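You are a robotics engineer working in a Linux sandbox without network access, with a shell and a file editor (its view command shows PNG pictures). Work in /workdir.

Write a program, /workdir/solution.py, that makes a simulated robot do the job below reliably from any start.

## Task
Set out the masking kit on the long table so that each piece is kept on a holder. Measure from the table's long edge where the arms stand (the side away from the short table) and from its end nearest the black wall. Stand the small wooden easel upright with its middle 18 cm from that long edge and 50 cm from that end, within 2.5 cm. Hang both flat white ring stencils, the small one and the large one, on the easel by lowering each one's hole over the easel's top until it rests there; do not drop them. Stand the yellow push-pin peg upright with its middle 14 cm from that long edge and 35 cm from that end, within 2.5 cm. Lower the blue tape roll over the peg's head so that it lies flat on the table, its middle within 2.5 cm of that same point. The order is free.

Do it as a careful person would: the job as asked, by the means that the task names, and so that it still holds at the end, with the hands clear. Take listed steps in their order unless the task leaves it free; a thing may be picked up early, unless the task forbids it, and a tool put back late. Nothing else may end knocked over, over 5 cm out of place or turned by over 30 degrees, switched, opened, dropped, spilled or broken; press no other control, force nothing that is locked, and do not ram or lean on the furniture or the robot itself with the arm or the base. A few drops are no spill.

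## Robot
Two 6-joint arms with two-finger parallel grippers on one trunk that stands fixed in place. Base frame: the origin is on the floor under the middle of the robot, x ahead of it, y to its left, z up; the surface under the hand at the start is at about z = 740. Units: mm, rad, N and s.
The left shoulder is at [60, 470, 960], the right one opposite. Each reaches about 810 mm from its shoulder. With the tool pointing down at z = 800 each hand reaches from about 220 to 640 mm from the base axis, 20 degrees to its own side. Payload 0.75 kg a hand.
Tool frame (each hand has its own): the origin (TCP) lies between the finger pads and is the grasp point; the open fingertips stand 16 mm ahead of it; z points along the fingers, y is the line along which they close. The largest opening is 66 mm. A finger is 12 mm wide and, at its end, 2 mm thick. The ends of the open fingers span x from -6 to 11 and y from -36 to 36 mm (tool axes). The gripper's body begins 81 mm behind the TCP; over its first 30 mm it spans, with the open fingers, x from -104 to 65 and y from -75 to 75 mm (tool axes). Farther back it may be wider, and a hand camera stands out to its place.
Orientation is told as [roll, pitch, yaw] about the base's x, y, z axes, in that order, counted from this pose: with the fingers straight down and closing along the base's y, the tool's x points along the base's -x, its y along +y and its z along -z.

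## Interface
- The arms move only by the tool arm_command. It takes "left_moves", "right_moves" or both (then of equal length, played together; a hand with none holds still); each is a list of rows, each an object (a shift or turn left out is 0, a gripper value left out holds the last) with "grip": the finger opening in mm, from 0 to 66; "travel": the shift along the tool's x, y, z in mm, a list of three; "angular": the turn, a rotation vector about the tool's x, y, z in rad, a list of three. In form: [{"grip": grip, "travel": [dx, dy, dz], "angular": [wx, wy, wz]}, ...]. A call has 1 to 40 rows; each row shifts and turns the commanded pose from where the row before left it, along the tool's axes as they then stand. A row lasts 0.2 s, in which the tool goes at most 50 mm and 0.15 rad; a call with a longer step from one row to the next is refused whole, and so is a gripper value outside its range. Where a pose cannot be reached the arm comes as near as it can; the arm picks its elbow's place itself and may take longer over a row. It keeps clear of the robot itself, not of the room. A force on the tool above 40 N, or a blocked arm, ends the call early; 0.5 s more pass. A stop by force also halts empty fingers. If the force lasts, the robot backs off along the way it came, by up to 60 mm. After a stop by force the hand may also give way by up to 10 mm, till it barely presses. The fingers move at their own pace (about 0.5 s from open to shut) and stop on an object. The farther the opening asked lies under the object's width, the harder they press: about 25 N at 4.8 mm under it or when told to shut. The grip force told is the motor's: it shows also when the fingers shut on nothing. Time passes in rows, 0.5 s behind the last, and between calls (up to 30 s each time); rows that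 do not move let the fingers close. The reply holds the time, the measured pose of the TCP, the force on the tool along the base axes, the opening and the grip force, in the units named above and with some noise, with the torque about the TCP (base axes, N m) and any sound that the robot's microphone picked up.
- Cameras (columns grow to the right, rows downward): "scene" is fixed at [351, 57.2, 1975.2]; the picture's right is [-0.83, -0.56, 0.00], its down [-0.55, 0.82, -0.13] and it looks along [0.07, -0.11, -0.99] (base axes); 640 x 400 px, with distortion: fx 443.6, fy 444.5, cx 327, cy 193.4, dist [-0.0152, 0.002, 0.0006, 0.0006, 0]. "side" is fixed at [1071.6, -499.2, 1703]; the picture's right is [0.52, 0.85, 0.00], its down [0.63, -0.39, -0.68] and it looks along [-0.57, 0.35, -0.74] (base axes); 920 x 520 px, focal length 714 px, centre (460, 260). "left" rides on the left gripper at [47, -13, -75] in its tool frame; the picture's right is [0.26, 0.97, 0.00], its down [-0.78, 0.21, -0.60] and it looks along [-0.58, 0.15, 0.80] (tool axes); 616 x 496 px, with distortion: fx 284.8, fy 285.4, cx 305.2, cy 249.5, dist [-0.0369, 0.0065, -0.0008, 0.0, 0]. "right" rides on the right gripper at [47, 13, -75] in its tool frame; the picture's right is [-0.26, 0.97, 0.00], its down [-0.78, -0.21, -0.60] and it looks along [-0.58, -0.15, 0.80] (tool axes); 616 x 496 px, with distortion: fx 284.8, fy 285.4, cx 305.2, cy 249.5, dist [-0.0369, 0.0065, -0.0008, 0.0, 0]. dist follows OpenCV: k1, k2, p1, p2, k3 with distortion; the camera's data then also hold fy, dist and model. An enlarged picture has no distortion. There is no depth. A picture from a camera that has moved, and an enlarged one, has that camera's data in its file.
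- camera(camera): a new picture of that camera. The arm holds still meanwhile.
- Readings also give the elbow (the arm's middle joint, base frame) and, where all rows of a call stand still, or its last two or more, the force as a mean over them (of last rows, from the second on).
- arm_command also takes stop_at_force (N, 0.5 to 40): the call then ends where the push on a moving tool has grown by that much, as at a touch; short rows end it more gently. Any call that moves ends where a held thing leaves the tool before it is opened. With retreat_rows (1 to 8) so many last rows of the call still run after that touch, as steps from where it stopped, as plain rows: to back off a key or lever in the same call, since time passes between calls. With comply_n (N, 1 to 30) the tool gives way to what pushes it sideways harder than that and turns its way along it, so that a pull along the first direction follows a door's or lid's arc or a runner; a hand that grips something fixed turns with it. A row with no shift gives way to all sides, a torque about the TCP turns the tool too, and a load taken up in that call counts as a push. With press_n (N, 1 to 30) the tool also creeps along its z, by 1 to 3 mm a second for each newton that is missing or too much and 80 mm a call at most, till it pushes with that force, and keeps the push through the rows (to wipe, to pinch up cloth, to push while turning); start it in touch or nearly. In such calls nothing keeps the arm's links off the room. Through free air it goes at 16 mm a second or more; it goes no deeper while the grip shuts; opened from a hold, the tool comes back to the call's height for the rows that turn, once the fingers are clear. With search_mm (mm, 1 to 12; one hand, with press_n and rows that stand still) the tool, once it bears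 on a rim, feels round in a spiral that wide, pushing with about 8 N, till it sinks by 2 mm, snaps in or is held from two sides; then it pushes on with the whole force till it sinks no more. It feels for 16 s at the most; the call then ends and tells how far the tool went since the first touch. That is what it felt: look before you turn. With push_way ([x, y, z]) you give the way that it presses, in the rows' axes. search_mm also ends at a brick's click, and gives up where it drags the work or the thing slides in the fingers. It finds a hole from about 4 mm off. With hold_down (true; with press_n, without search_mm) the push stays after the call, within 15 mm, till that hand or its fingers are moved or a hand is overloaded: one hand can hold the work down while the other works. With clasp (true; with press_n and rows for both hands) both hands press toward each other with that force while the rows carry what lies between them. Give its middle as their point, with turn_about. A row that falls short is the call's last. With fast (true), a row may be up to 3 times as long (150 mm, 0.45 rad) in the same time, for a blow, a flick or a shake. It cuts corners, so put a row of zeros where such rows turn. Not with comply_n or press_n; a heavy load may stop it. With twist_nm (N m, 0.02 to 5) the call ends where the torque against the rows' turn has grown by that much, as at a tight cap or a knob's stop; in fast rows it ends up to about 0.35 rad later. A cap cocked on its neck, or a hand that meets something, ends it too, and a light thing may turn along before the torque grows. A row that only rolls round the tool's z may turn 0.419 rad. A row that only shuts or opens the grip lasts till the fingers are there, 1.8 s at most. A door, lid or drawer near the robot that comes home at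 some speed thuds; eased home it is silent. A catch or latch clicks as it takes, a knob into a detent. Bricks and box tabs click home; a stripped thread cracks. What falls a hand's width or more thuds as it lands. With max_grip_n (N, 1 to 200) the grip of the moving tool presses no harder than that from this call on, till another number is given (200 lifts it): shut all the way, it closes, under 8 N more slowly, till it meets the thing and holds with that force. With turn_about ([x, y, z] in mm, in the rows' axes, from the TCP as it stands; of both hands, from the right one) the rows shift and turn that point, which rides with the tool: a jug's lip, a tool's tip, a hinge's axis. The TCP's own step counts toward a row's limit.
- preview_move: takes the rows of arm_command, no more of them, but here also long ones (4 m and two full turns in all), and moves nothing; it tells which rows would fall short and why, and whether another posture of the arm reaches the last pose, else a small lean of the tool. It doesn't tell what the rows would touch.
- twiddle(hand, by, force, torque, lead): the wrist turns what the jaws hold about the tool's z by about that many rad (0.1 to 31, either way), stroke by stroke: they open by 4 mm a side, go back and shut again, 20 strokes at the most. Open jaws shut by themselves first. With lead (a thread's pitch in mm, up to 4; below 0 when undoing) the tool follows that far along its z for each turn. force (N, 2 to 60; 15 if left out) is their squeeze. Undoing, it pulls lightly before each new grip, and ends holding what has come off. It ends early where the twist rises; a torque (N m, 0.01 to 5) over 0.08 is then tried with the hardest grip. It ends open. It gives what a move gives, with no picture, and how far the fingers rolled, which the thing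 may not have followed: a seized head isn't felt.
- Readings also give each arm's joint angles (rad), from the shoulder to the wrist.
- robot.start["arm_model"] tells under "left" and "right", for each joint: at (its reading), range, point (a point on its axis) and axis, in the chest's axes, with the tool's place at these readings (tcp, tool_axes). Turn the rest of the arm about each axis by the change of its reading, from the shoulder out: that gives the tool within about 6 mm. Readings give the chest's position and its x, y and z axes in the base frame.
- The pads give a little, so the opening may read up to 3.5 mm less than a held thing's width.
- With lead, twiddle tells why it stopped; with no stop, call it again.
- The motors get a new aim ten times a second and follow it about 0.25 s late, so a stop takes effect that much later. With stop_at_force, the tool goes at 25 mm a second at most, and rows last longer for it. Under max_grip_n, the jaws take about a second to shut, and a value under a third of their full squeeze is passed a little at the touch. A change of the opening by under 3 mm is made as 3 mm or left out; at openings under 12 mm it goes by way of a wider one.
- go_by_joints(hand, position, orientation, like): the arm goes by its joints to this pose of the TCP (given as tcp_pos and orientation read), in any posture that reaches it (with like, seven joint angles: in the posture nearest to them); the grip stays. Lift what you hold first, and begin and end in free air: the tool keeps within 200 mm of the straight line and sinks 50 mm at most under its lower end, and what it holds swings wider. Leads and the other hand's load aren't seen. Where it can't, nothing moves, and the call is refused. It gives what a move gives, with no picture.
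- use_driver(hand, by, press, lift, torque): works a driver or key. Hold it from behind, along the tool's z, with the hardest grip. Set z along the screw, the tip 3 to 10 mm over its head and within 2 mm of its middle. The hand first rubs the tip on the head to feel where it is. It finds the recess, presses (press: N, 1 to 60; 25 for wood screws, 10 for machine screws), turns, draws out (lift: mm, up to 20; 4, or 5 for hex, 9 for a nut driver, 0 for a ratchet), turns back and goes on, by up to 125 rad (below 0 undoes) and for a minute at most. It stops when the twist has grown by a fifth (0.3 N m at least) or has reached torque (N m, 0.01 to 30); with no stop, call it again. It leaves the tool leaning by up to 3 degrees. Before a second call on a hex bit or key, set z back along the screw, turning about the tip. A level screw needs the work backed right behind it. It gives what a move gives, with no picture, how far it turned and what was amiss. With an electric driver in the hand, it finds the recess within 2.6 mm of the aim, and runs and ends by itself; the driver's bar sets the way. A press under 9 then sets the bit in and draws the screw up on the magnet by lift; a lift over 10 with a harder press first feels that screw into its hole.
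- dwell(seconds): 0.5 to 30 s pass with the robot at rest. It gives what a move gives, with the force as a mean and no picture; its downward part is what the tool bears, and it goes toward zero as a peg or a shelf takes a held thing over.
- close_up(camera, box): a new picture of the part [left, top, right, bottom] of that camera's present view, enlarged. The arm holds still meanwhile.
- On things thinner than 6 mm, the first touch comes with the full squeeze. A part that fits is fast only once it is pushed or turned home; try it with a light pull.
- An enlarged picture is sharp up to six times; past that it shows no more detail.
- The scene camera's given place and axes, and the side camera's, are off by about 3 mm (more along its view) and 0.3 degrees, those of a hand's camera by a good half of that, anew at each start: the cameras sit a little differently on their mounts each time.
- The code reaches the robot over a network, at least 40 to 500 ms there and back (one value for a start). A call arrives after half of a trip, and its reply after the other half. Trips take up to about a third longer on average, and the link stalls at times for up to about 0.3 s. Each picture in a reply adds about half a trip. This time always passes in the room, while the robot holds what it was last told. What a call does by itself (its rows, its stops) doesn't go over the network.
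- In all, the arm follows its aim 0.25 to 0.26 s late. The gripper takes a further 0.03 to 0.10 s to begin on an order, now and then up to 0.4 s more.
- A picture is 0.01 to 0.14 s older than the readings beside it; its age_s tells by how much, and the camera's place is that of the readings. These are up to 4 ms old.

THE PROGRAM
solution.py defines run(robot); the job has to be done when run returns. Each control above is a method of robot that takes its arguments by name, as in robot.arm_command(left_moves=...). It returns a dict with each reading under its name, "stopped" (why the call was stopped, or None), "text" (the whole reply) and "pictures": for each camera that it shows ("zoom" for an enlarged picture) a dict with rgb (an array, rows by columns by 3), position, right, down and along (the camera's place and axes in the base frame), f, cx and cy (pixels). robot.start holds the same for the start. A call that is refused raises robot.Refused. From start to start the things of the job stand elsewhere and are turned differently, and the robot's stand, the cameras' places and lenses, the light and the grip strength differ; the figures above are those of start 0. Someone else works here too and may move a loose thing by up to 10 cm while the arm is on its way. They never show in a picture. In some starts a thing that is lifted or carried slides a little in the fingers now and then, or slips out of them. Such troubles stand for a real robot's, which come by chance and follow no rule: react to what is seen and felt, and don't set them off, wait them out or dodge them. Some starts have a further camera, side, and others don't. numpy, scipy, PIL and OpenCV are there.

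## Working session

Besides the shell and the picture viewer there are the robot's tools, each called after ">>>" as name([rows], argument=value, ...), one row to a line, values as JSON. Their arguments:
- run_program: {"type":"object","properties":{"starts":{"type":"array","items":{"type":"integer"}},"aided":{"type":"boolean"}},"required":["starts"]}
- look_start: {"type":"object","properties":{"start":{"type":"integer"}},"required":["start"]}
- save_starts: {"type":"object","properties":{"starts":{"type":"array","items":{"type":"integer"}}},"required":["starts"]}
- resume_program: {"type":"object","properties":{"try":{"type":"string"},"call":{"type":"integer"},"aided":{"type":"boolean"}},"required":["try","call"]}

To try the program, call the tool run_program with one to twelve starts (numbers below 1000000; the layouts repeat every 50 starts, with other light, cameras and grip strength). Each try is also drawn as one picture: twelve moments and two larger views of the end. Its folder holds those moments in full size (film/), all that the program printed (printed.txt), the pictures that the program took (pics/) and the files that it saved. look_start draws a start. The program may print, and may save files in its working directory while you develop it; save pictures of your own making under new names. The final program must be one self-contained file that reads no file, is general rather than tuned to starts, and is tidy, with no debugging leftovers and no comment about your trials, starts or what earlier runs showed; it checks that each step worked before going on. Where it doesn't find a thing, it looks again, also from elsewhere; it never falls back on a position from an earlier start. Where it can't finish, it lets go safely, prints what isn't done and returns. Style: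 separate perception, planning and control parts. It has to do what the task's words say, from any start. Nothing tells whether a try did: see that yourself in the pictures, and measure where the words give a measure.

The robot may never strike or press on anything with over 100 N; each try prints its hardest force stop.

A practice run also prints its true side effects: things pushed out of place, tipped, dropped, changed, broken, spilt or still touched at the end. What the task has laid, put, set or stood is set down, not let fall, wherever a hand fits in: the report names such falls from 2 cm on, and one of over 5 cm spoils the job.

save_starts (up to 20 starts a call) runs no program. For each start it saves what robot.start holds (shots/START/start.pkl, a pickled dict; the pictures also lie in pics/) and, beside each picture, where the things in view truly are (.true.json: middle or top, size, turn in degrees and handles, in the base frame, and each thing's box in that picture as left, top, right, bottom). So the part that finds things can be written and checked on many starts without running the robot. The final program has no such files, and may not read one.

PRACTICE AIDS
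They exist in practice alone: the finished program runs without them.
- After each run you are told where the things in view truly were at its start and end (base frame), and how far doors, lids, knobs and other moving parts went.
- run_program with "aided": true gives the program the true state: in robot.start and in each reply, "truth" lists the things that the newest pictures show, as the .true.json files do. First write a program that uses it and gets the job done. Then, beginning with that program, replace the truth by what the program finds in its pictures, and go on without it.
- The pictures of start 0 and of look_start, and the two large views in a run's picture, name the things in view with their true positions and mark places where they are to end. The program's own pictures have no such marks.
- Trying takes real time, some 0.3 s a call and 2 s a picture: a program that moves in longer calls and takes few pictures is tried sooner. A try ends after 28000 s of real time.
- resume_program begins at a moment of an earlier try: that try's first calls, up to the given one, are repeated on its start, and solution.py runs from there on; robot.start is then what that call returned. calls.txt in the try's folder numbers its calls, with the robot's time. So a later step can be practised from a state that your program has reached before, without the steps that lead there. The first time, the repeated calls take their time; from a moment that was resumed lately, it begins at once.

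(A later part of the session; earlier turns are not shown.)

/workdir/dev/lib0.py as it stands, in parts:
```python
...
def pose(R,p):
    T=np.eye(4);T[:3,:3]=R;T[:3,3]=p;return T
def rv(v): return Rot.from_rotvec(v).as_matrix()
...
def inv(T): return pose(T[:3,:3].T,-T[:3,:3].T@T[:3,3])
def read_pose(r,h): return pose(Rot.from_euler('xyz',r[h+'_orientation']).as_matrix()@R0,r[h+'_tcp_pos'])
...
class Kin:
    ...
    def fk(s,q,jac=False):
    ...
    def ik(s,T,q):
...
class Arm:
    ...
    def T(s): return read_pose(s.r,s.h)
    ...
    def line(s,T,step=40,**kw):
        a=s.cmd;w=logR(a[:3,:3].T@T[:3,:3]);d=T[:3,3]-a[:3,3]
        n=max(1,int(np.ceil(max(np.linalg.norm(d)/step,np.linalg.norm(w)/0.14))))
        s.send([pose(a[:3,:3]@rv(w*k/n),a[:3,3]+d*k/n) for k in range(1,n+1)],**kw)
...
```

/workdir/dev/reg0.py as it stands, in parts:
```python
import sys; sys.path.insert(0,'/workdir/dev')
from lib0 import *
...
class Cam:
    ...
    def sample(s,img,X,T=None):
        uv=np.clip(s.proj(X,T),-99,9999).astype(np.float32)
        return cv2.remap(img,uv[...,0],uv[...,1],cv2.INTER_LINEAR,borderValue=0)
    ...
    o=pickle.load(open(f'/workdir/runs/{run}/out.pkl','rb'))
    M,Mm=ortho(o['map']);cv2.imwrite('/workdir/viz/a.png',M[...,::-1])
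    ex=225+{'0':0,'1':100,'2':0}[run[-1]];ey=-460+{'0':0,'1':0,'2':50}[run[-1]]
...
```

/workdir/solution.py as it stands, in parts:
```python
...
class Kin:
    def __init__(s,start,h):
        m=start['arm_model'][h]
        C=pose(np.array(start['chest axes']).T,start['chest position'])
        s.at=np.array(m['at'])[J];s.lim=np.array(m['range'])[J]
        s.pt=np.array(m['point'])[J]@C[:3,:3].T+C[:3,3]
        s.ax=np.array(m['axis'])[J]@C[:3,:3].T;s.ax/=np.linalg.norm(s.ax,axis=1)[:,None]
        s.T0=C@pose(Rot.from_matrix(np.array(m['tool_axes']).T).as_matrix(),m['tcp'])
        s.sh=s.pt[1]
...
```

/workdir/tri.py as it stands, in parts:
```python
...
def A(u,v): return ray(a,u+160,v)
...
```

>>> run_program(starts=[2])

```text
start 2: the program ran to its end; ended at 103 s after 54 calls; force stops 0; side effects: none; picture: runs/005_start2/film.png
truly, at the start (base frame, mm): mini easel middle [447.0, 189.0, 810.0], turned -75.0 degrees; long table far end top [605.0, 55.0, 740.0], turned -90.0 degrees; circle stencil middle [260.0, 161.0, 742.0], turned 180.0 degrees; circle stencil middle [265.0, 310.0, 742.0], turned 180.0 degrees; canvas riser middle [528.0, 8.0, 755.0], turned -179.0 degrees; masking tape roll middle [280.0, -120.0, 752.0], turned -52.0 degrees
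truly, at the end (base frame, mm): mini easel middle [447.0, 189.0, 810.0], turned -75.0 degrees; long table far end top [605.0, 55.0, 740.0], turned -90.0 degrees; circle stencil middle [260.0, 161.0, 742.0], turned 180.0 degrees; circle stencil middle [265.0, 310.0, 742.0], turned 180.0 degrees; canvas riser middle [528.0, 8.0, 755.0], turned -179.0 degrees; masking tape roll middle [280.0, -120.0, 752.0], turned -52.0 degrees
```

```bash
cd /workdir && cat > dev/an2.py <<'EOF'
import sys; sys.path.insert(0,'/workdir/dev')
from reg0 import *
np.set_printoptions(suppress=True,linewidth=200)
o=pickle.load(open('runs/005_start2/out.pkl','rb'))
k=Kin(o['start'],'left');dq=np.radians([-0.34,-0.29,0.29,0.45,0.44,-0.23])
Tm=pose(np.eye(3),[500,0,740])@pose(rv(np.radians([0.02,-.1,.18])),[10.3,-7.1,.3])@pose(np.eye(3),[-500,0,-740])
ims=[]
for n,(r,z,hp) in enumerate(o['finger']):
    q=np.array(r['left_joint angles'])[J];T=Tm@k.fk(q+dq)@inv(k.fk(q))@read_pose(r,'left')
    a,b=np.meshgrid(np.arange(-110,110,0.4),np.arange(-200,40,0.4))
    P=np.stack([a,0*a,b],-1) if n==1 else np.stack([0*a,a,b],-1)
    c=Cam(z);im=c.sample(c.rgb,P@T[:3,:3].T+T[:3,3]);im=(255*(im/255.)**0.6).astype(np.uint8).copy()
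    for v in range(-200,41,20): cv2.line(im,(0,int((v+200)/.4)),(550,int((v+200)/.4)),(255,0,0) if v==0 else (0,120,255),1);cv2.putText(im,str(v),(0,int((v+200)/.4)),0,.45,(255,255,0))
    for v in range(-100,101,20): cv2.line(im,(int((v+110)/.4),0),(int((v+110)/.4),600),(255,0,0) if v==0 else (0,120,255),1);cv2.putText(im,str(v),(int((v+110)/.4),595),0,.45,(255,0,0))
    ims.append(im)
cv2.imwrite('viz/a.png',np.hstack(ims)[...,::-1])
for s,q,r in o['hyst']:
    print(s,((np.array(r['left_joint angles'])[J]-q)*1000).round(),(np.array(r['left_tcp_pos'])-k.fk(q)[:3,3]).round(1),r['left_wrist_force'],r['left_torque'])
EOF
python3 dev/an2.py
```

```text
0 [  1.  -4. -15. -10.  15.  -1.] [1.3 1.2 6.7] [2.7, -2.3, 6.1] [0.23, 0.3, -0.01]
0.01 [-2. -7. -3. -7.  2. -6.] [1.9 1.9 5.7] [-2.9, 2.5, 2.5] [0.05, -0.13, -0.06]
0.02 [ -2.  -7.   7. -15.  -1.   4.] [0.6 3.4 1.6] [-17.0, 13.9, -4.9] [-0.09, -0.36, 0.0]
0.03 [ -1.  -7.   5. -13.   1.   1.] [1.  3.3 1.7] [-17.7, 14.4, -4.6] [-0.08, -0.37, -0.06]
0.04 [-2. -3.  1. -9.  3. -4.] [1.2 2.7 1.1] [-18.1, 14.6, -4.5] [-0.12, -0.33, -0.03]
0.05 [  2.  -7.   7. -13.  -3.  -2.] [0.8 2.4 1.9] [-17.3, 14.5, -3.6] [-0.07, -0.35, -0.08]
0.04 [  3.   4. -10.  -5.  14.   3.] [-1.2 -0.3  0.3] [-18.8, 13.7, -5.0] [-0.31, -0.18, 0.08]
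0.03 [  4.  14. -15.  -4.  10.   4.] [ 0.3 -1.7 -3.1] [9.0, -7.1, 4.4] [0.08, 0.28, 0.07]
0.02 [  4.  24. -16.  -4.  13.   5.] [ 0.4 -1.3 -8. ] [13.5, -10.7, 3.7] [0.15, 0.35, 0.04]
0.01 [  7.  33. -22. -12.  18.  14.] [ -0.   -1.9 -12.3] [11.6, -9.0, 0.1] [-0.04, 0.11, 0.05]
0 [  5.  43. -22.  -5.  17.   4.] [ -0.1  -1.5 -17.4] [21.2, -16.3, 1.4] [0.12, 0.37, 0.05]
-0.01 [  4.  39. -16.  -2.  13.   6.] [ -0.4  -1.5 -17.7] [20.0, -16.5, 1.2] [0.13, 0.32, 0.07]
-0.02 [  4.  42. -16.  -6.  13.   9.] [  0.3  -1.2 -18.3] [17.4, -12.2, -1.2] [-0.07, 0.04, 0.02]
-0.03 [  1.  41. -17.   0.  12.  -2.] [  0.6  -1.4 -18. ] [20.0, -14.8, 1.3] [0.15, 0.34, 0.03]
-0.02 [-2. 30. -5. -8.  2. -7.] [  1.6   2.  -15.4] [13.1, -8.5, -1.3] [0.01, -0.25, -0.06]
-0.01 [  1.  20.   5. -14.  -3.   4.] [  0.6   2.7 -12.4] [-7.4, 5.6, -5.7] [-0.11, -0.37, -0.05]
0 [ -1.  10.   8. -12.  -2.  -1.] [ 0.3  2.9 -7.9] [-11.0, 8.2, -6.1] [-0.13, -0.36, -0.07]
0.01 [  2.  -0.   9. -15.  -3.  -0.] [ 0.3  2.4 -2.3] [-15.9, 12.1, -4.6] [-0.08, -0.33, -0.05]
0.02 [ -0.  -5.   3. -15.   4.   2.] [1.  3.5 1.3] [-17.3, 13.0, -3.5] [-0.11, -0.3, -0.05]
0.02 [ -0.  -2.  -0. -13.   4.   2.] [0.6 2.2 0.9] [-6.3, 5.2, 0.8] [0.04, -0.11, -0.1]
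0 [  4. -16.  -5.  -9.   7.   6.] [ 2.1 -0.9  5.6] [1.6, -2.8, 6.6] [0.06, 0.35, 0.04]
0.01 [ -1. -14.   5. -15.   2.   3.] [0.8 2.7 2.9] [-10.1, 5.9, 0.5] [-0.04, -0.32, -0.14]
0.02 [ -1. -10.   4. -11.   1.   4.] [0.2 1.9 2.1] [-10.6, 5.7, 0.1] [-0.08, -0.35, -0.09]
0.03 [ -2. -16.   7. -13.  -2.   2.] [0.7 2.8 3.1] [-9.3, 6.8, 0.1] [-0.06, -0.36, -0.12]
0.04 [ -1. -16.   8. -10.  -3.  -1.] [0.5 2.1 3.1] [-11.1, 7.7, 0.0] [-0.11, -0.33, -0.09]
0.05 [ -3. -12.   3. -15.   4.   3.] [0.9 2.9 2.8] [-10.9, 6.6, 0.3] [-0.1, -0.38, -0.13]
0.04 [ 4. -2. -7. -9. 14. 13.] [ 0.5 -0.2  2.1] [-0.2, -0.4, 1.5] [0.11, 0.36, 0.08]
0.03 [ -0.   8. -10.   0.  10.   2.] [ 1.1 -0.5 -0.6] [9.5, -6.7, -0.9] [0.12, 0.36, 0.11]
0.02 [  3.  18. -12.  -6.  10.  11.] [ 0.6 -0.2 -3.1] [11.8, -8.3, -3.6] [0.13, 0.33, 0.09]
0.01 [  2.  23. -15.  -7.  11.  10.] [ 0.9 -0.3 -4.2] [12.5, -7.1, -4.3] [0.1, 0.38, 0.13]
0 [  4.  19. -16.  -5.  14.   8.] [ 1.  -1.  -2.8] [12.0, -6.8, -3.7] [0.02, 0.22, 0.1]
-0.01 [ 5. 19. -8. -9.  7. 13.] [ 0.4 -0.4 -3.4] [12.3, -7.3, -3.7] [0.11, 0.35, 0.14]
-0.02 [  5.  22. -15.  -4.  13.   9.] [ 1.  -1.1 -3.3] [12.3, -6.8, -3.8] [0.11, 0.31, 0.13]
-0.03 [  6.  16. -11.  -7.   7.  12.] [ 0.9 -0.9 -2.7] [11.9, -6.7, -4.5] [0.11, 0.34, 0.14]
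-0.02 [ -1.   6.  -1. -13.  -3.   2.] [ 0.9  1.6 -1.8] [0.1, 0.7, -4.9] [-0.09, -0.35, -0.14]
-0.01 [ -2.  -4.   7. -11.  -4.   2.] [-0.4  2.6 -0.2] [-6.5, 4.9, -3.8] [-0.09, -0.34, -0.15]
0 [ -2. -14.   5.  -5.  -0.  -2.] [0.4 1.5 3. ] [-9.9, 6.9, 0.3] [-0.08, -0.38, -0.08]
0.01 [  2. -12.   6. -13.  -1.  10.] [0.3 1.5 2.5] [-11.7, 6.5, 0.6] [-0.11, -0.36, -0.05]
0.02 [ -2. -15.   8. -10.  -4.   4.] [0.6 2.1 3. ] [-10.3, 6.4, 0.9] [-0.08, -0.39, -0.11]
0.02 [  1. -13.   2. -10.  -2.   5.] [1.4 0.2 3.5] [-4.7, 2.6, 1.1] [-0.02, -0.17, -0.11]
```

View /workdir/viz/a.png

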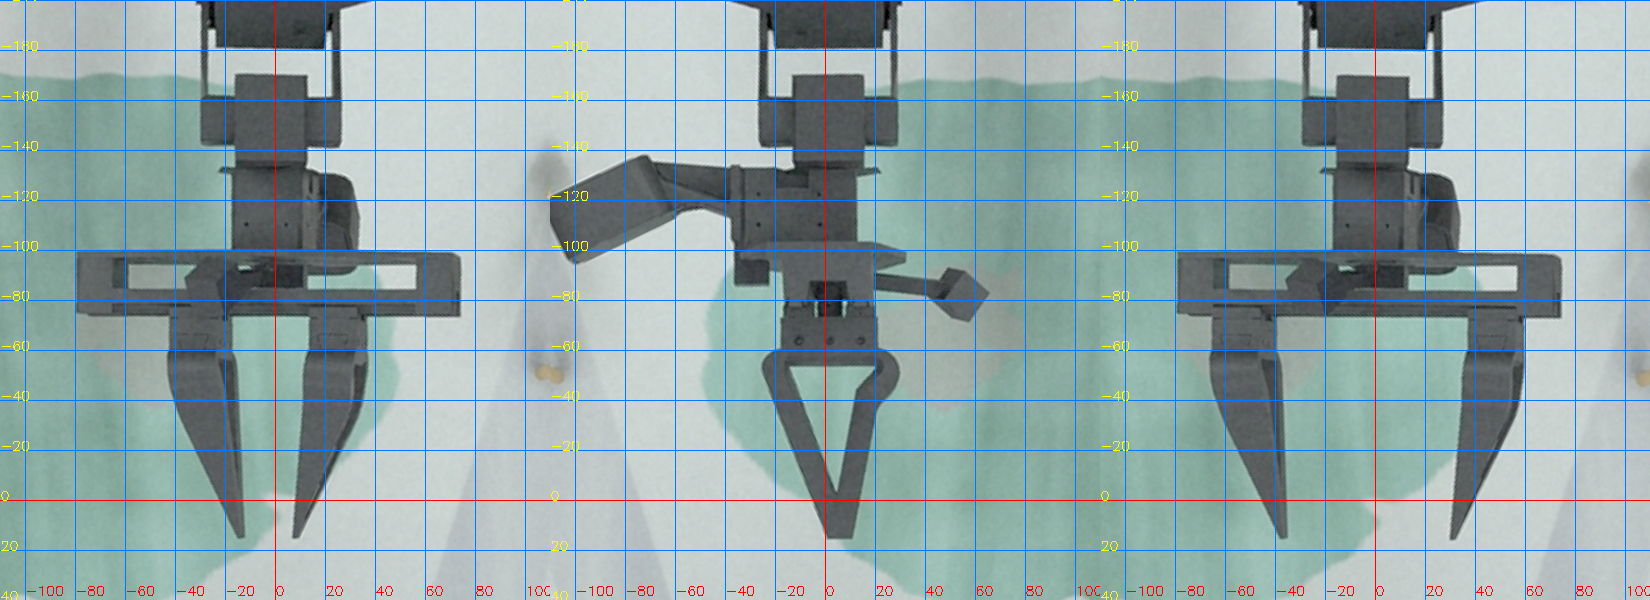

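```bash
cd /workdir && cat > dev/an3.py <<'EOF'
import sys; sys.path.insert(0,'/workdir/dev')
from reg0 import *
np.set_printoptions(suppress=True,linewidth=200)
for run in ('004_start0','004_start1','004_start2'):
  o=pickle.load(open(f'runs/{run}/out.pkl','rb'))
  for h in ('left','right'):
    k=Kin(o['start'],h);S=[s for s in o['shots'] if s[0]==h]
    Q=np.array([np.array(s[2][h+'_joint angles'])[J] for s in S]);C=np.array([k.ik(s[1],q) for s,q in zip(S,Q)])
    r=np.array([np.hypot(*(s[1][:2,3]-100*s[1][:2,2]-k.sh[:2])) for s in S])[1:]
    d=np.diff(Q,axis=0);L=(Q-C)[1:]*1000;ok=Q[1:,2]>0.6
    line=run+h[0]
    for j in range(6):
        for sg in (1,-1):
            m=ok&(d[:,j]*sg>0.06)
            if j==1 and m.sum()>2: p=np.polyfit((r[m]-450)/100,L[m,j],1);line+=f' [{p[1]:.0f} {p[0]:+.1f}/dm]'
            else: line+=f' {L[m,j].mean():.0f}({L[m,j].std():.0f})' if m.sum() else ' -'
        line+=' |'
    print(line)
# mean finger silhouettes
for h in ('left','right'):
    st=[];Ts=[]
    for i in range(30):
        s=pickle.load(open(f'shots/{i}/start.pkl','rb'));p=s['pictures'][h];c=Cam(p)
        Tc=inv(read_pose(s,h))@c.T;Ts.append(Tc[:3].ravel())
        if i<4: print(h,p['f'],p['cx'],p['cy'],p['dist'],p['rgb'].shape,Tc[:3,3].round(1),Tc[:3,2].round(3),s[h+'_finger_gap'])
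    print(np.mean(Ts,0).round(3),np.std(Ts,0).round(3))
EOF
python3 dev/an3.py 2>&1 | grep -v Warn
```

```text
004_start0l -2(2) 4(2) | [-12 +0.4/dm] [24 +6.6/dm] | -9(4) 6(7) | - - | -2(6) 15(4) | -4(5) 8(2) |
004_start0r -5(3) -2(0) | [-14 +8.5/dm] [29 +9.2/dm] | -14(9) 7(7) | - - | -5(5) 8(7) | -10(2) 4(7) |
004_start1l 0(1) 6(2) | [1 +3.2/dm] [41 +5.4/dm] | -6(4) 14(2) | - - | -2(3) 10(5) | 3(2) 20(7) |
004_start1r -6(2) 2(3) | [-5 -5.6/dm] [29 +5.9/dm] | -10(4) 9(6) | - - | -2(3) 9(6) | -12(2) -2(6) |
004_start2l 1(2) 4(3) | [-8 +3.1/dm] [27 +6.0/dm] | -9(3) 9(5) | - - | -0(3) 10(5) | -3(3) 9(6) |
004_start2r -4(2) 0(1) | [-15 -2.1/dm] [22 +11.8/dm] | -11(10) 15(4) | - - | -6(2) 7(8) | -15(3) -0(6) |
left 284.8 305.2 249.5 [-0.0369  0.0065 -0.0008  0.      0.    ] (496, 616, 3) [ 47.3 -12.1 -75.8] [-0.578  0.153  0.802] 66.0
left 284.8 305.2 249.5 [-0.0369  0.0065 -0.0008  0.      0.    ] (496, 616, 3) [ 47.1 -13.1 -76. ] [-0.577  0.152  0.803] 65.9
left 284.8 305.2 249.5 [-0.0369  0.0065 -0.0008  0.      0.    ] (496, 616, 3) [ 47.5 -12.3 -76.3] [-0.575  0.153  0.804] 66.0
left 284.8 305.2 249.5 [-0.0369  0.0065 -0.0008  0.      0.    ] (496, 616, 3) [ 46.5 -12.  -76.1] [-0.576  0.154  0.803] 66.0
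[  0.256  -0.776  -0.577  47.072   0.967   0.206   0.153 -12.605  -0.     -0.597   0.803 -76.088] [0.001 0.001 0.001 0.528 0.    0.001 0.001 0.5   0.001 0.001 0.001 0.206]
right 284.8 305.2 249.5 [-0.0369  0.0065 -0.0008  0.      0.    ] (496, 616, 3) [ 47.5  12.2 -74.7] [-0.579 -0.154  0.801] 66.0
right 284.8 305.2 249.5 [-0.0369  0.0065 -0.0008  0.      0.    ] (496, 616, 3) [ 47.2  13.3 -74.8] [-0.577 -0.154  0.802] 65.9
right 284.8 305.2 249.5 [-0.0369  0.0065 -0.0008  0.      0.    ] (496, 616, 3) [ 46.5  12.5 -74.6] [-0.576 -0.153  0.803] 66.0
right 284.8 305.2 249.5 [-0.0369  0.0065 -0.0008  0.      0.    ] (496, 616, 3) [ 47.5  12.2 -75.1] [-0.578 -0.151  0.802] 66.0
[ -0.256  -0.776  -0.577  47.254   0.967  -0.205  -0.153  12.588   0.     -0.597   0.802 -74.795] [0.001 0.001 0.001 0.42  0.    0.001 0.001 0.413 0.001 0.001 0.001 0.167]
```

```bash
cd /workdir && cat > dev/an4.py <<'EOF'
import sys; sys.path.insert(0,'/workdir/dev')
from reg0 import *
np.set_printoptions(suppress=True,linewidth=200)
rows=[]
for h in ('left','right'):
    st=[]
    for i in range(30):
        s=pickle.load(open(f'shots/{i}/start.pkl','rb'));p=s['pictures'][h];c=Cam(p)
        Tc=inv(read_pose(s,h))@c.T
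        ims=[]
        for y in (-33,33):
            a,b=np.meshgrid(np.arange(-25,25,0.15),np.arange(25,-15,-0.15))
            ims.append(c.sample(c.rgb,np.stack([a,0*a+y,b],-1),Tc))
        st.append(np.hstack(ims))
    im=np.median(st,0);im=(255*(im/255.)**0.6).astype(np.uint8).copy()
    W=im.shape[1]//2
    for v in range(-10,25,5): cv2.line(im,(0,int((25-v)/.15)),(2*W,int((25-v)/.15)),(255,0,0) if v==0 else (0,120,255),1);cv2.putText(im,str(v),(0,int((25-v)/.15)),0,.45,(255,255,0))
    for o in (0,W):
      for v in range(-20,25,5): cv2.line(im,(o+int((v+25)/.15),0),(o+int((v+25)/.15),600),(255,0,0) if v==0 else (0,120,255),1);cv2.putText(im,str(v),(o+int((v+25)/.15),15),0,.4,(255,0,0))
    rows.append(im)
cv2.imwrite('viz/a.png',np.vstack(rows)[...,::-1])
# orthos of all starts
ims=[]
for i in range(30):
    s=pickle.load(open(f'shots/{i}/start.pkl','rb'));c=Cam(s['pictures']['scene'])
    x,y=np.meshgrid(np.arange(100,900,4.),np.arange(-650,550,4.),indexing='ij')
    im=c.sample(c.rgb,np.stack([x,y,0*x+740],-1)).copy();cv2.putText(im,str(i),(2,15),0,.5,(255,0,0),2);ims.append(im)
cv2.imwrite('viz/b.png',np.vstack([np.hstack(ims[i:i+5]) for i in range(0,30,5)])[...,::-1])
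EOF
python3 dev/an4.py 2>&1 | grep -v Warn
```

```text
(no output)
```

View /workdir/viz/a.png

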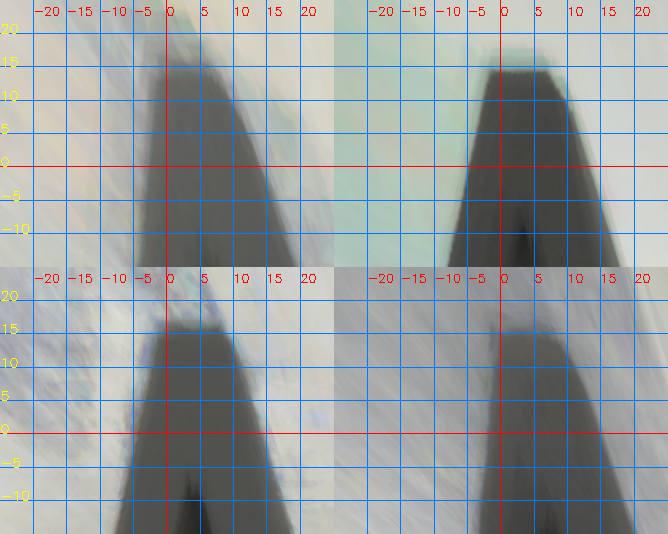

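View /workdir/viz/b.png

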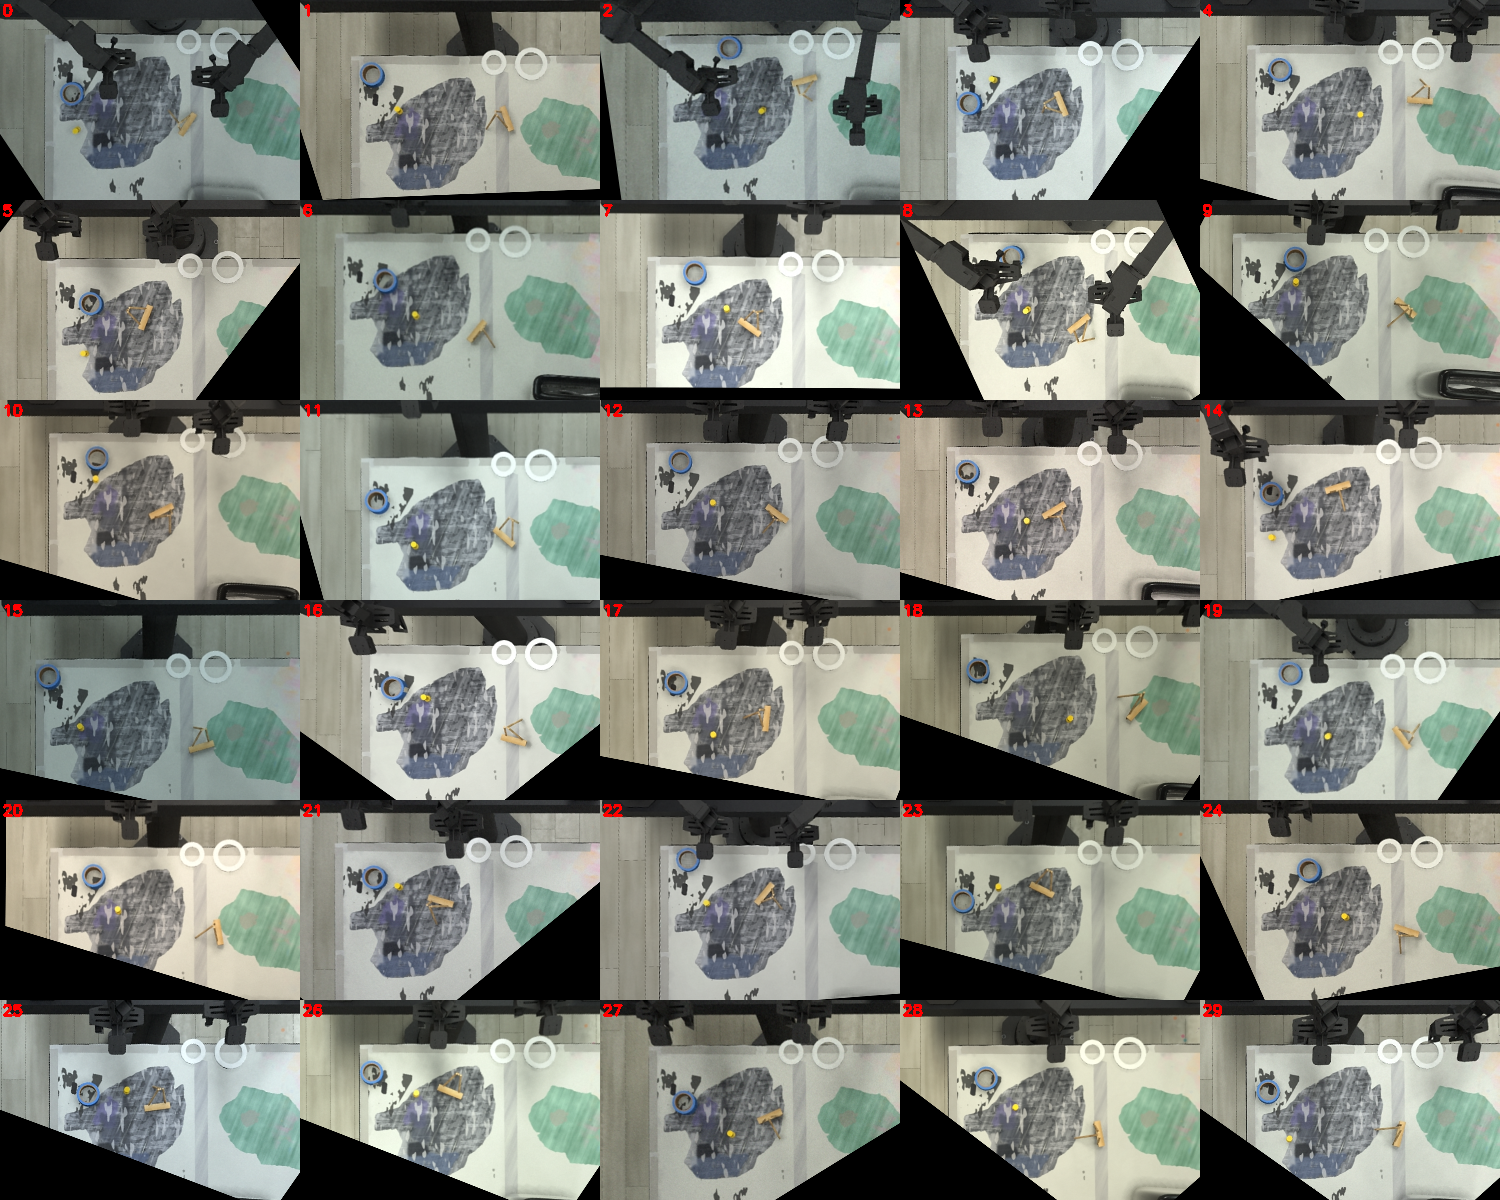

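```bash
cd /workdir && cat > dev/an5.py <<'EOF'
import sys; sys.path.insert(0,'/workdir/dev')
from reg0 import *
np.set_printoptions(suppress=True,linewidth=200,precision=3)
for i in (0,1,6):
  s=pickle.load(open(f'shots/{i}/start.pkl','rb'))
  for h in ('left','right'):
    k=Kin(s,h);T=np.eye(4);A=[];P=[]
    for a,p,d in zip(k.ax,k.pt,-k.at):
        A.append(T[:3,:3]@a);P.append(T[:3,:3]@p+T[:3,3]);R=rv(a*d);T=T@pose(R,p-R@p)
    print(i,h,np.array(A).round(3).tolist(),np.array(P).round(1).tolist(),(T@k.T0)[:3].round(3).tolist())
# platform and tissue box
import json
from tri import ray,tri
EOF
sed -i '/^from tri/d' dev/an5.py; python3 dev/an5.py
python3 - <<'EOF'
import sys; sys.path.insert(0,'/workdir/dev')
from reg0 import *
o=pickle.load(open('/workdir/runs/004_start2/out.pkl','rb'))
cv2.imwrite('/workdir/viz/a.png',np.hstack([cv2.resize(o['scene']['rgb'],(832,520)),o['side']['rgb']])[...,::-1])
EOF
```

```text
0 left [[0.0, 0.0, -1.0], [0.0, 1.0, 0.0], [0.0, 1.0, 0.0], [-0.0, -0.0, -1.0], [0.001, 1.0, 0.0], [-0.0, -0.0, -1.0]] [[60.2, 470.0, 912.0], [60.2, 470.0, 960.0], [119.7, 469.9, 1260.0], [119.8, 470.0, 1460.1], [119.8, 470.0, 1560.0], [119.7, 470.0, 1664.7]] [[1.0, 0.001, -0.001, 119.678], [-0.001, 1.0, 0.0, 470.014], [0.001, -0.0, 1.0, 1759.737]]
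0 right [[0.0, 0.0, 1.0], [0.0, 1.0, 0.0], [0.0, 1.0, 0.0], [0.0, -0.0, 1.0], [0.0, 1.0, 0.0], [0.0, 0.0, 1.0]] [[59.8, -470.0, 911.9], [59.8, -470.0, 960.0], [119.4, -470.0, 1260.0], [119.4, -470.1, 1460.0], [119.4, -470.0, 1560.0], [119.4, -470.1, 1664.8]] [[1.0, -0.0, -0.001, 119.288], [0.0, 1.0, 0.0, -470.056], [0.001, -0.0, 1.0, 1759.769]]
1 left [[0.0, 0.0, -1.0], [-0.0, 1.0, 0.0], [-0.0, 1.0, 0.0], [0.0, 0.0, -1.0], [0.0, 1.0, -0.0], [0.0, 0.0, -1.0]] [[60.0, 470.3, 912.2], [60.0, 470.3, 960.2], [119.6, 470.3, 1260.2], [119.5, 470.3, 1460.2], [119.5, 470.3, 1560.2], [119.6, 470.3, 1665.0]] [[1.0, 0.001, -0.001, 119.471], [-0.001, 1.0, -0.0, 470.332], [0.001, 0.0, 1.0, 1759.966]]
1 right [[0.0, 0.0, 1.0], [0.0, 1.0, 0.0], [0.0, 1.0, -0.0], [0.0, -0.0, 1.0], [0.0, 1.0, -0.0], [0.0, 0.0, 1.0]] [[60.0, -469.7, 912.1], [60.0, -469.7, 960.2], [119.5, -469.7, 1260.2], [119.5, -469.7, 1460.2], [119.5, -469.7, 1560.2], [119.5, -469.7, 1665.0]] [[1.0, -0.001, -0.001, 119.454], [0.001, 1.0, 0.0, -469.635], [0.001, -0.0, 1.0, 1760.023]]
6 left [[0.0, 0.0, -1.0], [-0.0, 1.0, 0.0], [-0.0, 1.0, -0.0], [0.0, -0.0, -1.0], [-0.0, 1.0, -0.0], [0.0, -0.0, -1.0]] [[60.0, 470.1, 912.0], [60.0, 470.1, 960.1], [119.6, 470.1, 1260.1], [119.5, 470.1, 1460.0], [119.5, 470.1, 1560.0], [119.6, 470.1, 1664.7]] [[1.0, 0.001, -0.001, 119.457], [-0.001, 1.0, 0.0, 470.116], [0.001, -0.0, 1.0, 1759.744]]
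6 right [[0.0, 0.0, 1.0], [-0.0, 1.0, 0.0], [-0.0, 1.0, 0.0], [-0.0, -0.0, 1.0], [-0.0, 1.0, 0.0], [-0.0, -0.0, 1.0]] [[60.0, -469.9, 912.1], [60.0, -469.9, 960.1], [119.5, -469.9, 1260.1], [119.5, -469.9, 1460.2], [119.5, -469.9, 1560.1], [119.4, -469.9, 1664.9]] [[1.0, -0.001, -0.001, 119.441], [0.001, 1.0, -0.0, -469.907], [0.001, 0.0, 1.0, 1759.835]]
```

View /workdir/viz/a.png

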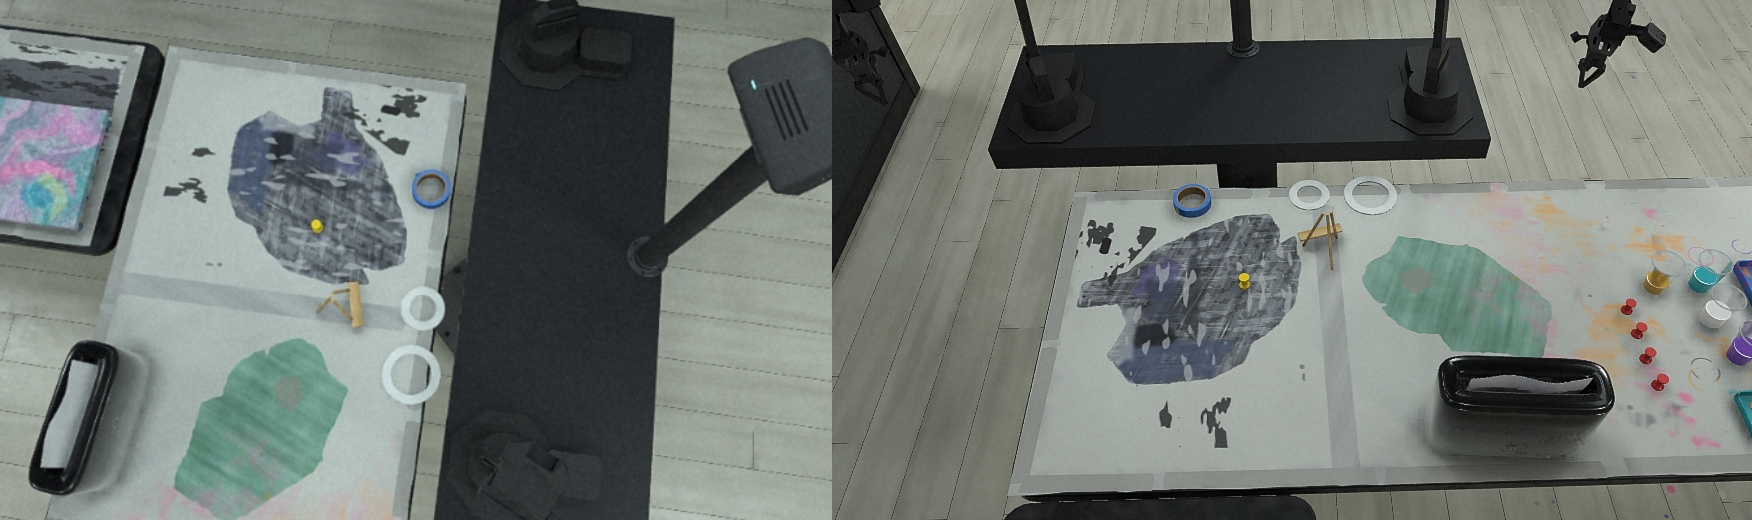

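```bash
cd /workdir && python3 - <<'EOF'
import sys; sys.path.insert(0,'/workdir/dev')
from reg0 import *
o=pickle.load(open('/workdir/runs/004_start2/out.pkl','rb'))
def ray(c,u,v):
    d=c['along']+c['right']*(u-c['cx'])/c['f']+c['down']*(v-c['cy'])/c['f']; return c['position'],d/np.linalg.norm(d)
def tri(r1,r2):
    A=np.zeros((3,3));b=np.zeros(3)
    for o,d in (r1,r2):
        M=np.eye(3)-np.outer(d,d);A+=M;b+=M@o
    X=np.linalg.solve(A,b); return X.round(),round(np.linalg.norm(np.cross(X-r1[0],r1[1]))*2)
A=lambda u,v:ray(o['scene'],u/1.3,v/1.3);B=lambda u,v:ray(o['side'],u-832,v)
def at(r,z): return (r[0]+r[1]*(z-r[0][2])/r[1][2]).round()
print('platform back corner',tri(A(674,18),B(1027,45)),'post',tri(A(647,257),B(1243,48)))
print('front',at(B(989,149),833),at(B(1491,140),833),at(A(497,50),833),at(A(437,480),833))
print('box',tri(A(96,342),B(1439,383)),tri(A(50,492),B(1614,386)))
print('wall',at(B(919,92),0),at(B(832,265),0))
EOF
```

```text
platform back corner (array([-215., -582.,  867.]), 9) post (array([-190.,    1.,  860.]), 6)
front [ 163. -602.  833.] [169. 608. 833.] [ 182. -465.  833.] [187. 510. 833.]
box (array([882., 349., 934.]), 2) (array([896., 636., 933.]), 13)
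wall [-1154. -1489.     0.] [ -173. -1510.     0.]
```

```bash
cd /workdir && mkdir -p src && cat > src/10_basics.py <<'EOF'
"""Sets out the masking kit: easel and peg on their marks, rings on the easel, tape round the peg.

All places are told in the frame of a flat map of the table that the scene camera gives at the
beginning. Each arm learns where its hand truly is in that frame by matching the pictures of its
own camera with the map. Units: mm, rad, N, s.
"""
import itertools
from dataclasses import dataclass

import cv2
import numpy as np
from scipy.optimize import least_squares
from scipy.spatial import ConvexHull
from scipy.spatial.transform import Rotation

TABLE_Z = 740.0
UP = np.array([0.0, 0.0, 1.0])
HANDS = ("left", "right")


class Setback(Exception):
    """A step did not work out; the job looks afresh and tries again."""


# ======================================================================================
# Geometry
# ======================================================================================

def pose(rotation=np.eye(3), place=(0, 0, 0)):
    """4x4 poses from rotations and places; leading axes are broadcast."""
    rotation, place = np.asarray(rotation, float), np.asarray(place, float)
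    out = np.zeros(np.broadcast_shapes(rotation.shape[:-2], place.shape[:-1]) + (4, 4))
    out[..., :3, :3], out[..., :3, 3], out[..., 3, 3] = rotation, place, 1
    return out


def shift(x=0.0, y=0.0, z=0.0):
    return pose(place=(x, y, z))


def about(axis, angle):
    """Rotation matrices about the x (0), y (1) or z (2) axis."""
    angle = np.asarray(angle, float)
    i, j = (axis + 1) % 3, (axis + 2) % 3
    out = np.zeros(angle.shape + (3, 3))
    out[..., axis, axis] = 1
    out[..., i, i] = out[..., j, j] = np.cos(angle)
    out[..., j, i], out[..., i, j] = np.sin(angle), -np.sin(angle)
    return out


def inverse(frame):
    back = np.swapaxes(frame[..., :3, :3], -1, -2)
    return pose(back, -(back @ frame[..., :3, 3:])[..., 0])


def carry(frame, points):
    """Points (n, 3) given in a frame, or in each of several, told in the frame's parent."""
    return points @ np.swapaxes(frame[..., :3, :3], -1, -2) + frame[..., None, :3, 3]


def twist(six):
    """The pose for a rotation vector followed by a place."""
    return pose(cv2.Rodrigues(np.array(six[:3], float))[0], six[3:])


def turn_between(a, b):
    """The rotation vector, in a's axes, that turns pose a into pose b."""
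    return Rotation.from_matrix(a[:3, :3].T @ b[:3, :3]).as_rotvec()


def distance(a, b):
    return float(np.linalg.norm(a[:3, 3] - b[:3, 3]))


def tilt_of(frame):
    return float(np.arccos(np.clip(frame[2, 2], -1, 1)))


def heading(frame):
    return float(np.arctan2(frame[1, 0] - frame[0, 1], frame[0, 0] + frame[1, 1]))


def on_table(x, y, yaw=0.0):
    return pose(about(2, yaw), np.stack(np.broadcast_arrays(x, y, TABLE_Z), -1))


def raised(frame, height):
    return shift(z=height) @ frame


def unit(vectors):
    return vectors / np.maximum(np.linalg.norm(vectors, axis=-1, keepdims=True), 1e-9)


def circle(count):
    angle = np.arange(count) * 2 * np.pi / count
    return np.stack([np.cos(angle), np.sin(angle), 0 * angle], -1)


def line_of_poses(a, b, step=10.0):
    """Poses from a (left out) to b on a straight line, about `step` mm apart."""
    turn = turn_between(a, b)
    count = int(max(distance(a, b), 200 * np.linalg.norm(turn)) / step) + 1
    part = np.arange(1, count + 1)[:, None] / count
    return pose(a[:3, :3] @ Rotation.from_rotvec(part * turn).as_matrix(),
                a[:3, 3] + part * (b[:3, 3] - a[:3, 3]))


def path_through(poses, step=10.0):
    legs = [line_of_poses(a, b, step) for a, b in zip(poses, poses[1:])]
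    return np.concatenate([poses[0][None]] + legs)


class Kinematics:
    """One arm with a ball wrist. `base`, `offsets` and `mount` hold what calibration finds:
    the robot's pose in the map, the joints' zero errors and the hand camera's mounting error."""

    JOINTS = [0, 1, 3, 4, 5, 6]

    def __init__(self, start, hand):
        model = start["arm_model"][hand]
        at, self.limits, points, axes = (np.array(model[key], float)[self.JOINTS]
                                         for key in ("at", "range", "point", "axis"))
        frame, straight = shift(*start["chest position"]), []
        for angle, point, axis in zip(at, points, unit(axes)):
            straight.append(carry(frame, point[None])[0])
            frame = frame @ shift(*point) @ twist([*(-angle * axis), 0, 0, 0]) @ shift(*-point)
        side = np.sign(axes[0, 2])
        self.signs = np.array([side, 1, 1, side, 1, side])
        self.shoulder = straight[1]
        upper = straight[2] - straight[1]
        self.upper, self.crook = np.hypot(upper[0], upper[2]), np.arctan2(upper[0], upper[2])
        self.fore = np.linalg.norm(straight[4] - straight[2])
        self.hand = np.linalg.norm(np.array(model["tcp"]) - points[4])
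        self.base, self.offsets, self.mount = np.eye(4), np.zeros(6), np.eye(4)

    def nominal(self, joints):
        """The tool's pose as the robot itself reckons it."""
        a = np.moveaxis(joints * self.signs, -1, 0)
        first, second = a[1] + self.crook, a[1] + a[2]
        out = self.upper * np.sin(first) + self.fore * np.sin(second)
        up = self.upper * np.cos(first) + self.fore * np.cos(second)
        wrist = self.shoulder + np.stack([out * np.cos(a[0]), out * np.sin(a[0]), up], -1)
        turn = about(2, a[0]) @ about(1, second) @ about(2, a[3]) @ about(1, a[4]) @ about(2, a[5])
        return pose(turn, wrist + self.hand * turn[..., 2])

    def tool(self, joints):
        """The tool's true pose in the map."""
        return self.base @ self.nominal(joints + self.offsets)

    def joints(self, tool):
        """The readings at which the tool truly has a pose, elbow up; NaN beyond reach."""
        tool = inverse(self.base) @ tool
        wrist = tool[..., :3, 3] - self.hand * tool[..., :3, 2] - self.shoulder
        waist = np.arctan2(wrist[..., 1], wrist[..., 0])
        out = np.hypot(wrist[..., 0], wrist[..., 1])
        cosine = ((out ** 2 + wrist[..., 2] ** 2 - self.upper ** 2 - self.fore ** 2)
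                  / (2 * self.upper * self.fore))
        bend = np.arccos(np.where(np.abs(cosine) < 1, cosine, np.nan))
        first = np.arctan2(out, wrist[..., 2]) - np.arctan2(
            self.fore * np.sin(bend), self.upper + self.fore * np.cos(bend))
        rest = about(1, -first - bend) @ about(2, -waist) @ tool[..., :3, :3]
        angles = np.stack([waist, first - self.crook, bend + self.crook,
                           np.arctan2(rest[..., 1, 2], rest[..., 0, 2]),
                           np.arccos(np.clip(rest[..., 2, 2], -1, 1)),
                           np.arctan2(rest[..., 2, 1], -rest[..., 2, 0])], -1)
        return angles * self.signs - self.offsets

    def slack(self, joints):
        """How far (rad) a posture is from joint limits, a stretched elbow and a straight wrist."""
        room = np.minimum(joints - self.limits[:, 0], self.limits[:, 1] - joints).min(-1)
        room = np.minimum.reduce([room, joints[..., 2] - self.crook - 0.25, joints[..., 4] - 0.15,
                                  1.9 - np.abs(joints[..., 3])])
        return np.nan_to_num(room, nan=-1.0)

    def pointing(self, place, lean=0.0, roll=0.0):
        """A tool pose at a place, its fingers leaning away from the shoulder."""
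        bearing = np.arctan2(place[1] - self.shoulder[1], place[0] - self.shoulder[0])
        return pose(about(2, bearing) @ about(1, np.pi - lean) @ about(2, roll), place)

EOF
cat > src/50_control.py <<'EOF'

# ======================================================================================
# Control
# ======================================================================================

class Arm:
    """Moves one arm to true poses. The soft joints stop short of their aim by their friction
    and sag under the arm's weight, so each aim leads its target by that much."""

    ROWS_PER_CALL, ROW_SHIFT, ROW_TURN = 40, 48.0, 0.14

    def __init__(self, robot, hand):
        self.robot, self.hand = robot, hand
        self.kin = Kinematics(robot.start, hand)
        self.read(robot.start)
        self.target = self.joints.copy()
        self.aim = self.kin.nominal(self.joints)
        self.way, self.trim = np.zeros(6), np.zeros(6)
        camera = View(robot.start["pictures"][hand]).place
        self.camera_seat = inverse(self.aim) @ camera

    def read(self, reply):
        self.reply = reply
        self.joints = np.array(reply[self.hand + "_joint angles"])[Kinematics.JOINTS]
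        self.gap = reply[self.hand + "_finger_gap"]

    @property
    def tool(self):
        return self.kin.tool(self.joints)

    def lead(self, joints):
        """What to add to a joint target so that the joint comes to rest on it."""
        wrist = self.kin.nominal(joints) @ shift(z=-100)
        load = np.linalg.norm(wrist[:2, 3] - self.kin.shoulder[:2]) / 450
        friction = np.array([0.002, 0.004 + 0.011 * load, 0.008, 0.003, 0.005, 0.003])
        sag = np.array([0, -0.008 + 0.018 * load, -0.003, 0, 0.005, 0])
        return self.way * friction - sag + self.trim

    def send(self, aims, grip=None):
        """Plays a list of aims as rows; a call that ends early raises a Setback."""
        rows = []
        for aim in aims:
            size = max(distance(self.aim, aim) / self.ROW_SHIFT,
                       np.linalg.norm(turn_between(self.aim, aim)) / self.ROW_TURN)
            for step in (line_of_poses(self.aim, aim, 25) if size > 1 else [aim]):
                rows.append({"travel": (inverse(self.aim) @ step)[:3, 3].tolist(),
                             "angular": turn_between(self.aim, step).tolist()})
                self.aim = step
        if grip is not None:
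            rows[0]["grip"] = float(grip)
        for first in range(0, len(rows), self.ROWS_PER_CALL):
            moves = {self.hand + "_moves": rows[first:first + self.ROWS_PER_CALL]}
            self.read(self.robot.arm_command(**moves))
            if self.reply["stopped"]:
                self.target, self.aim = self.joints.copy(), self.kin.nominal(self.joints)
                raise Setback(f"the {self.hand} arm stopped: {self.reply['stopped']}")

    def play(self, postures, speed, grip=None):
        """Goes through joint postures, easing in and out, at up to `speed` mm/s."""
        postures = np.vstack([self.target, postures])
        steps = np.diff(postures, axis=0) * [450, 450, 350, 250, 250, 200]
        length = np.r_[0, np.cumsum(np.linalg.norm(steps, axis=1) + 1e-6)]
        count = int(1.5 * length[-1] / (0.2 * speed)) + 2
        part = np.arange(1, count + 1) / count
        along = length[-1] * part ** 2 * (3 - 2 * part)
        ends = np.stack([np.interp(along, length, column) for column in postures.T], -1)
        aims = []
        for index, posture in enumerate(ends):
            coming = ends[min(index + 2, count - 1)] - self.target
            self.way = np.where(np.abs(coming) > 0.003, np.sign(coming), self.way)
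            self.target = posture
            aims.append(self.kin.nominal(posture + self.lead(posture)))
        self.send(aims, grip)

    def follow(self, poses, speed, grip=None):
        """Goes on straight lines through true poses."""
        postures = self.kin.joints(path_through([self.kin.tool(self.target), *poses]))
        if not np.isfinite(postures).all() or np.abs(np.diff(postures, axis=0)).max() > 1:
            raise Setback(f"the {self.hand} arm cannot follow its path")
        self.play(postures, speed, grip)

    def settle(self, tolerance=1.5, tries=6):
        """Trims the aim until the tool is on its target. For use in free air."""
        for _ in range(tries):
            wanted = self.kin.tool(self.target)
            if (distance(wanted, self.tool) < tolerance
                    and np.linalg.norm(turn_between(wanted, self.tool)) < 0.02):
                return
            error = self.target - self.joints
            self.way = np.where(np.abs(error) > 0.003, np.sign(error), self.way)
            self.trim = np.clip(self.trim + 0.8 * error, -0.06, 0.06)
            self.send([self.kin.nominal(self.target + self.lead(self.target))])

    def jump(self, posture):
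        """Goes to a posture through free air; this also gives the aim a known value."""
        self.way, self.trim = np.sign(posture - self.joints), np.zeros(6)
        aimed = posture + self.lead(posture)
        aim = self.kin.nominal(aimed)
        angles = Rotation.from_matrix(aim[:3, :3] @ about(1, np.pi)).as_euler("xyz")
        try:
            self.read(self.robot.go_by_joints(
                hand=self.hand, position=aim[:3, 3].tolist(), orientation=angles.tolist(),
                like=np.insert(aimed, 2, 0).tolist()))
        except self.robot.Refused as refusal:
            raise Setback(f"the {self.hand} arm cannot get there: {refusal}") from None
        self.target, self.aim = posture, aim

    def set_grip(self, opening):
        self.send([self.aim], opening)

EOF
cat > src/20_view.py <<'EOF'

# ======================================================================================
# Perception: pictures and the table
# ======================================================================================

class View:
    """A picture with its camera; `place` is the camera's pose in the map."""

    def __init__(self, picture):
        self.rgb = np.asarray(picture["rgb"], np.float32)
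        self.focal = np.array([picture["f"], picture.get("fy", picture["f"])])
        self.centre = np.array([picture["cx"], picture["cy"]]) - 0.5
        self.dist = np.array(picture.get("dist", np.zeros(5)), float)
        axes = np.array([picture["right"], picture["down"], picture["along"]]).T
        self.place = pose(Rotation.from_matrix(axes).as_matrix(), picture["position"])
        self.clear = np.ones(self.rgb.shape[:2], np.float32)

EOF
cat > dev/exp3.py <<'EOF'
import pickle
def run(robot):
    A={h:Arm(robot,h) for h in HANDS}
    out={'start':robot.start,'shots':[],'map':[]};log=open('log.txt','w')
    np.set_printoptions(suppress=True,linewidth=200,precision=1)
    def rep(tag,a): print(tag,a.hand,a.reply['time'],(a.joints-a.target)*1000,a.tool[:3,3]-a.kin.tool(a.target)[:3,3],a.reply['stopped'],file=log)
    park={h:a.kin.joints(a.kin.pointing([220,s*720,1030])) for (h,a),s in zip(A.items(),(1,-1))}
    for h,a in A.items(): a.jump(park[h]);rep('park',a)
    print(a.reply['text'],file=log)
    out['scene']=robot.camera(camera='scene')['pictures']['scene']
    for box in ([0,0,320,200],[320,0,640,200],[0,200,320,400],[320,200,640,400],[160,100,480,300]):
        out['map'].append(robot.close_up(camera='scene',box=box)['pictures']['zoom'])
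    for (h,a),s in zip(A.items(),(1,-1)):
        for n,(x,y,z,lean,roll) in enumerate([(380,280,950,0,0),(480,200,940,15,1.6),(520,60,950,35,2.7),(420,40,940,10,-1.5),(330,150,940,-5,-0.6),(520,260,940,30,-2.7)]):
            T=a.kin.pointing([x,s*y,z],np.radians(lean),roll*s);q=a.kin.joints(T)
            if n==0: a.jump(q)
            else: a.play([q],400)
            rep('go',a)
            out['shots'].append((h,a.joints.copy(),{k:v for k,v in a.reply.items() if k!='pictures'},robot.camera(camera=h)['pictures'][h]))
            if n in (1,2,4):
                for i in range(4): a.settle(1.0,1);rep(' settle',a)
                a.follow([raised(T,-30)],60);rep(' down',a)
                a.follow([T],60);rep(' up',a)
        a.jump(park[h]);rep('park',a)
    pickle.dump(out,open('out.pkl','wb'));log.close()
EOF
cat src/10_basics.py src/20_view.py src/50_control.py dev/exp3.py > solution.py
```

```text
(no output)
```

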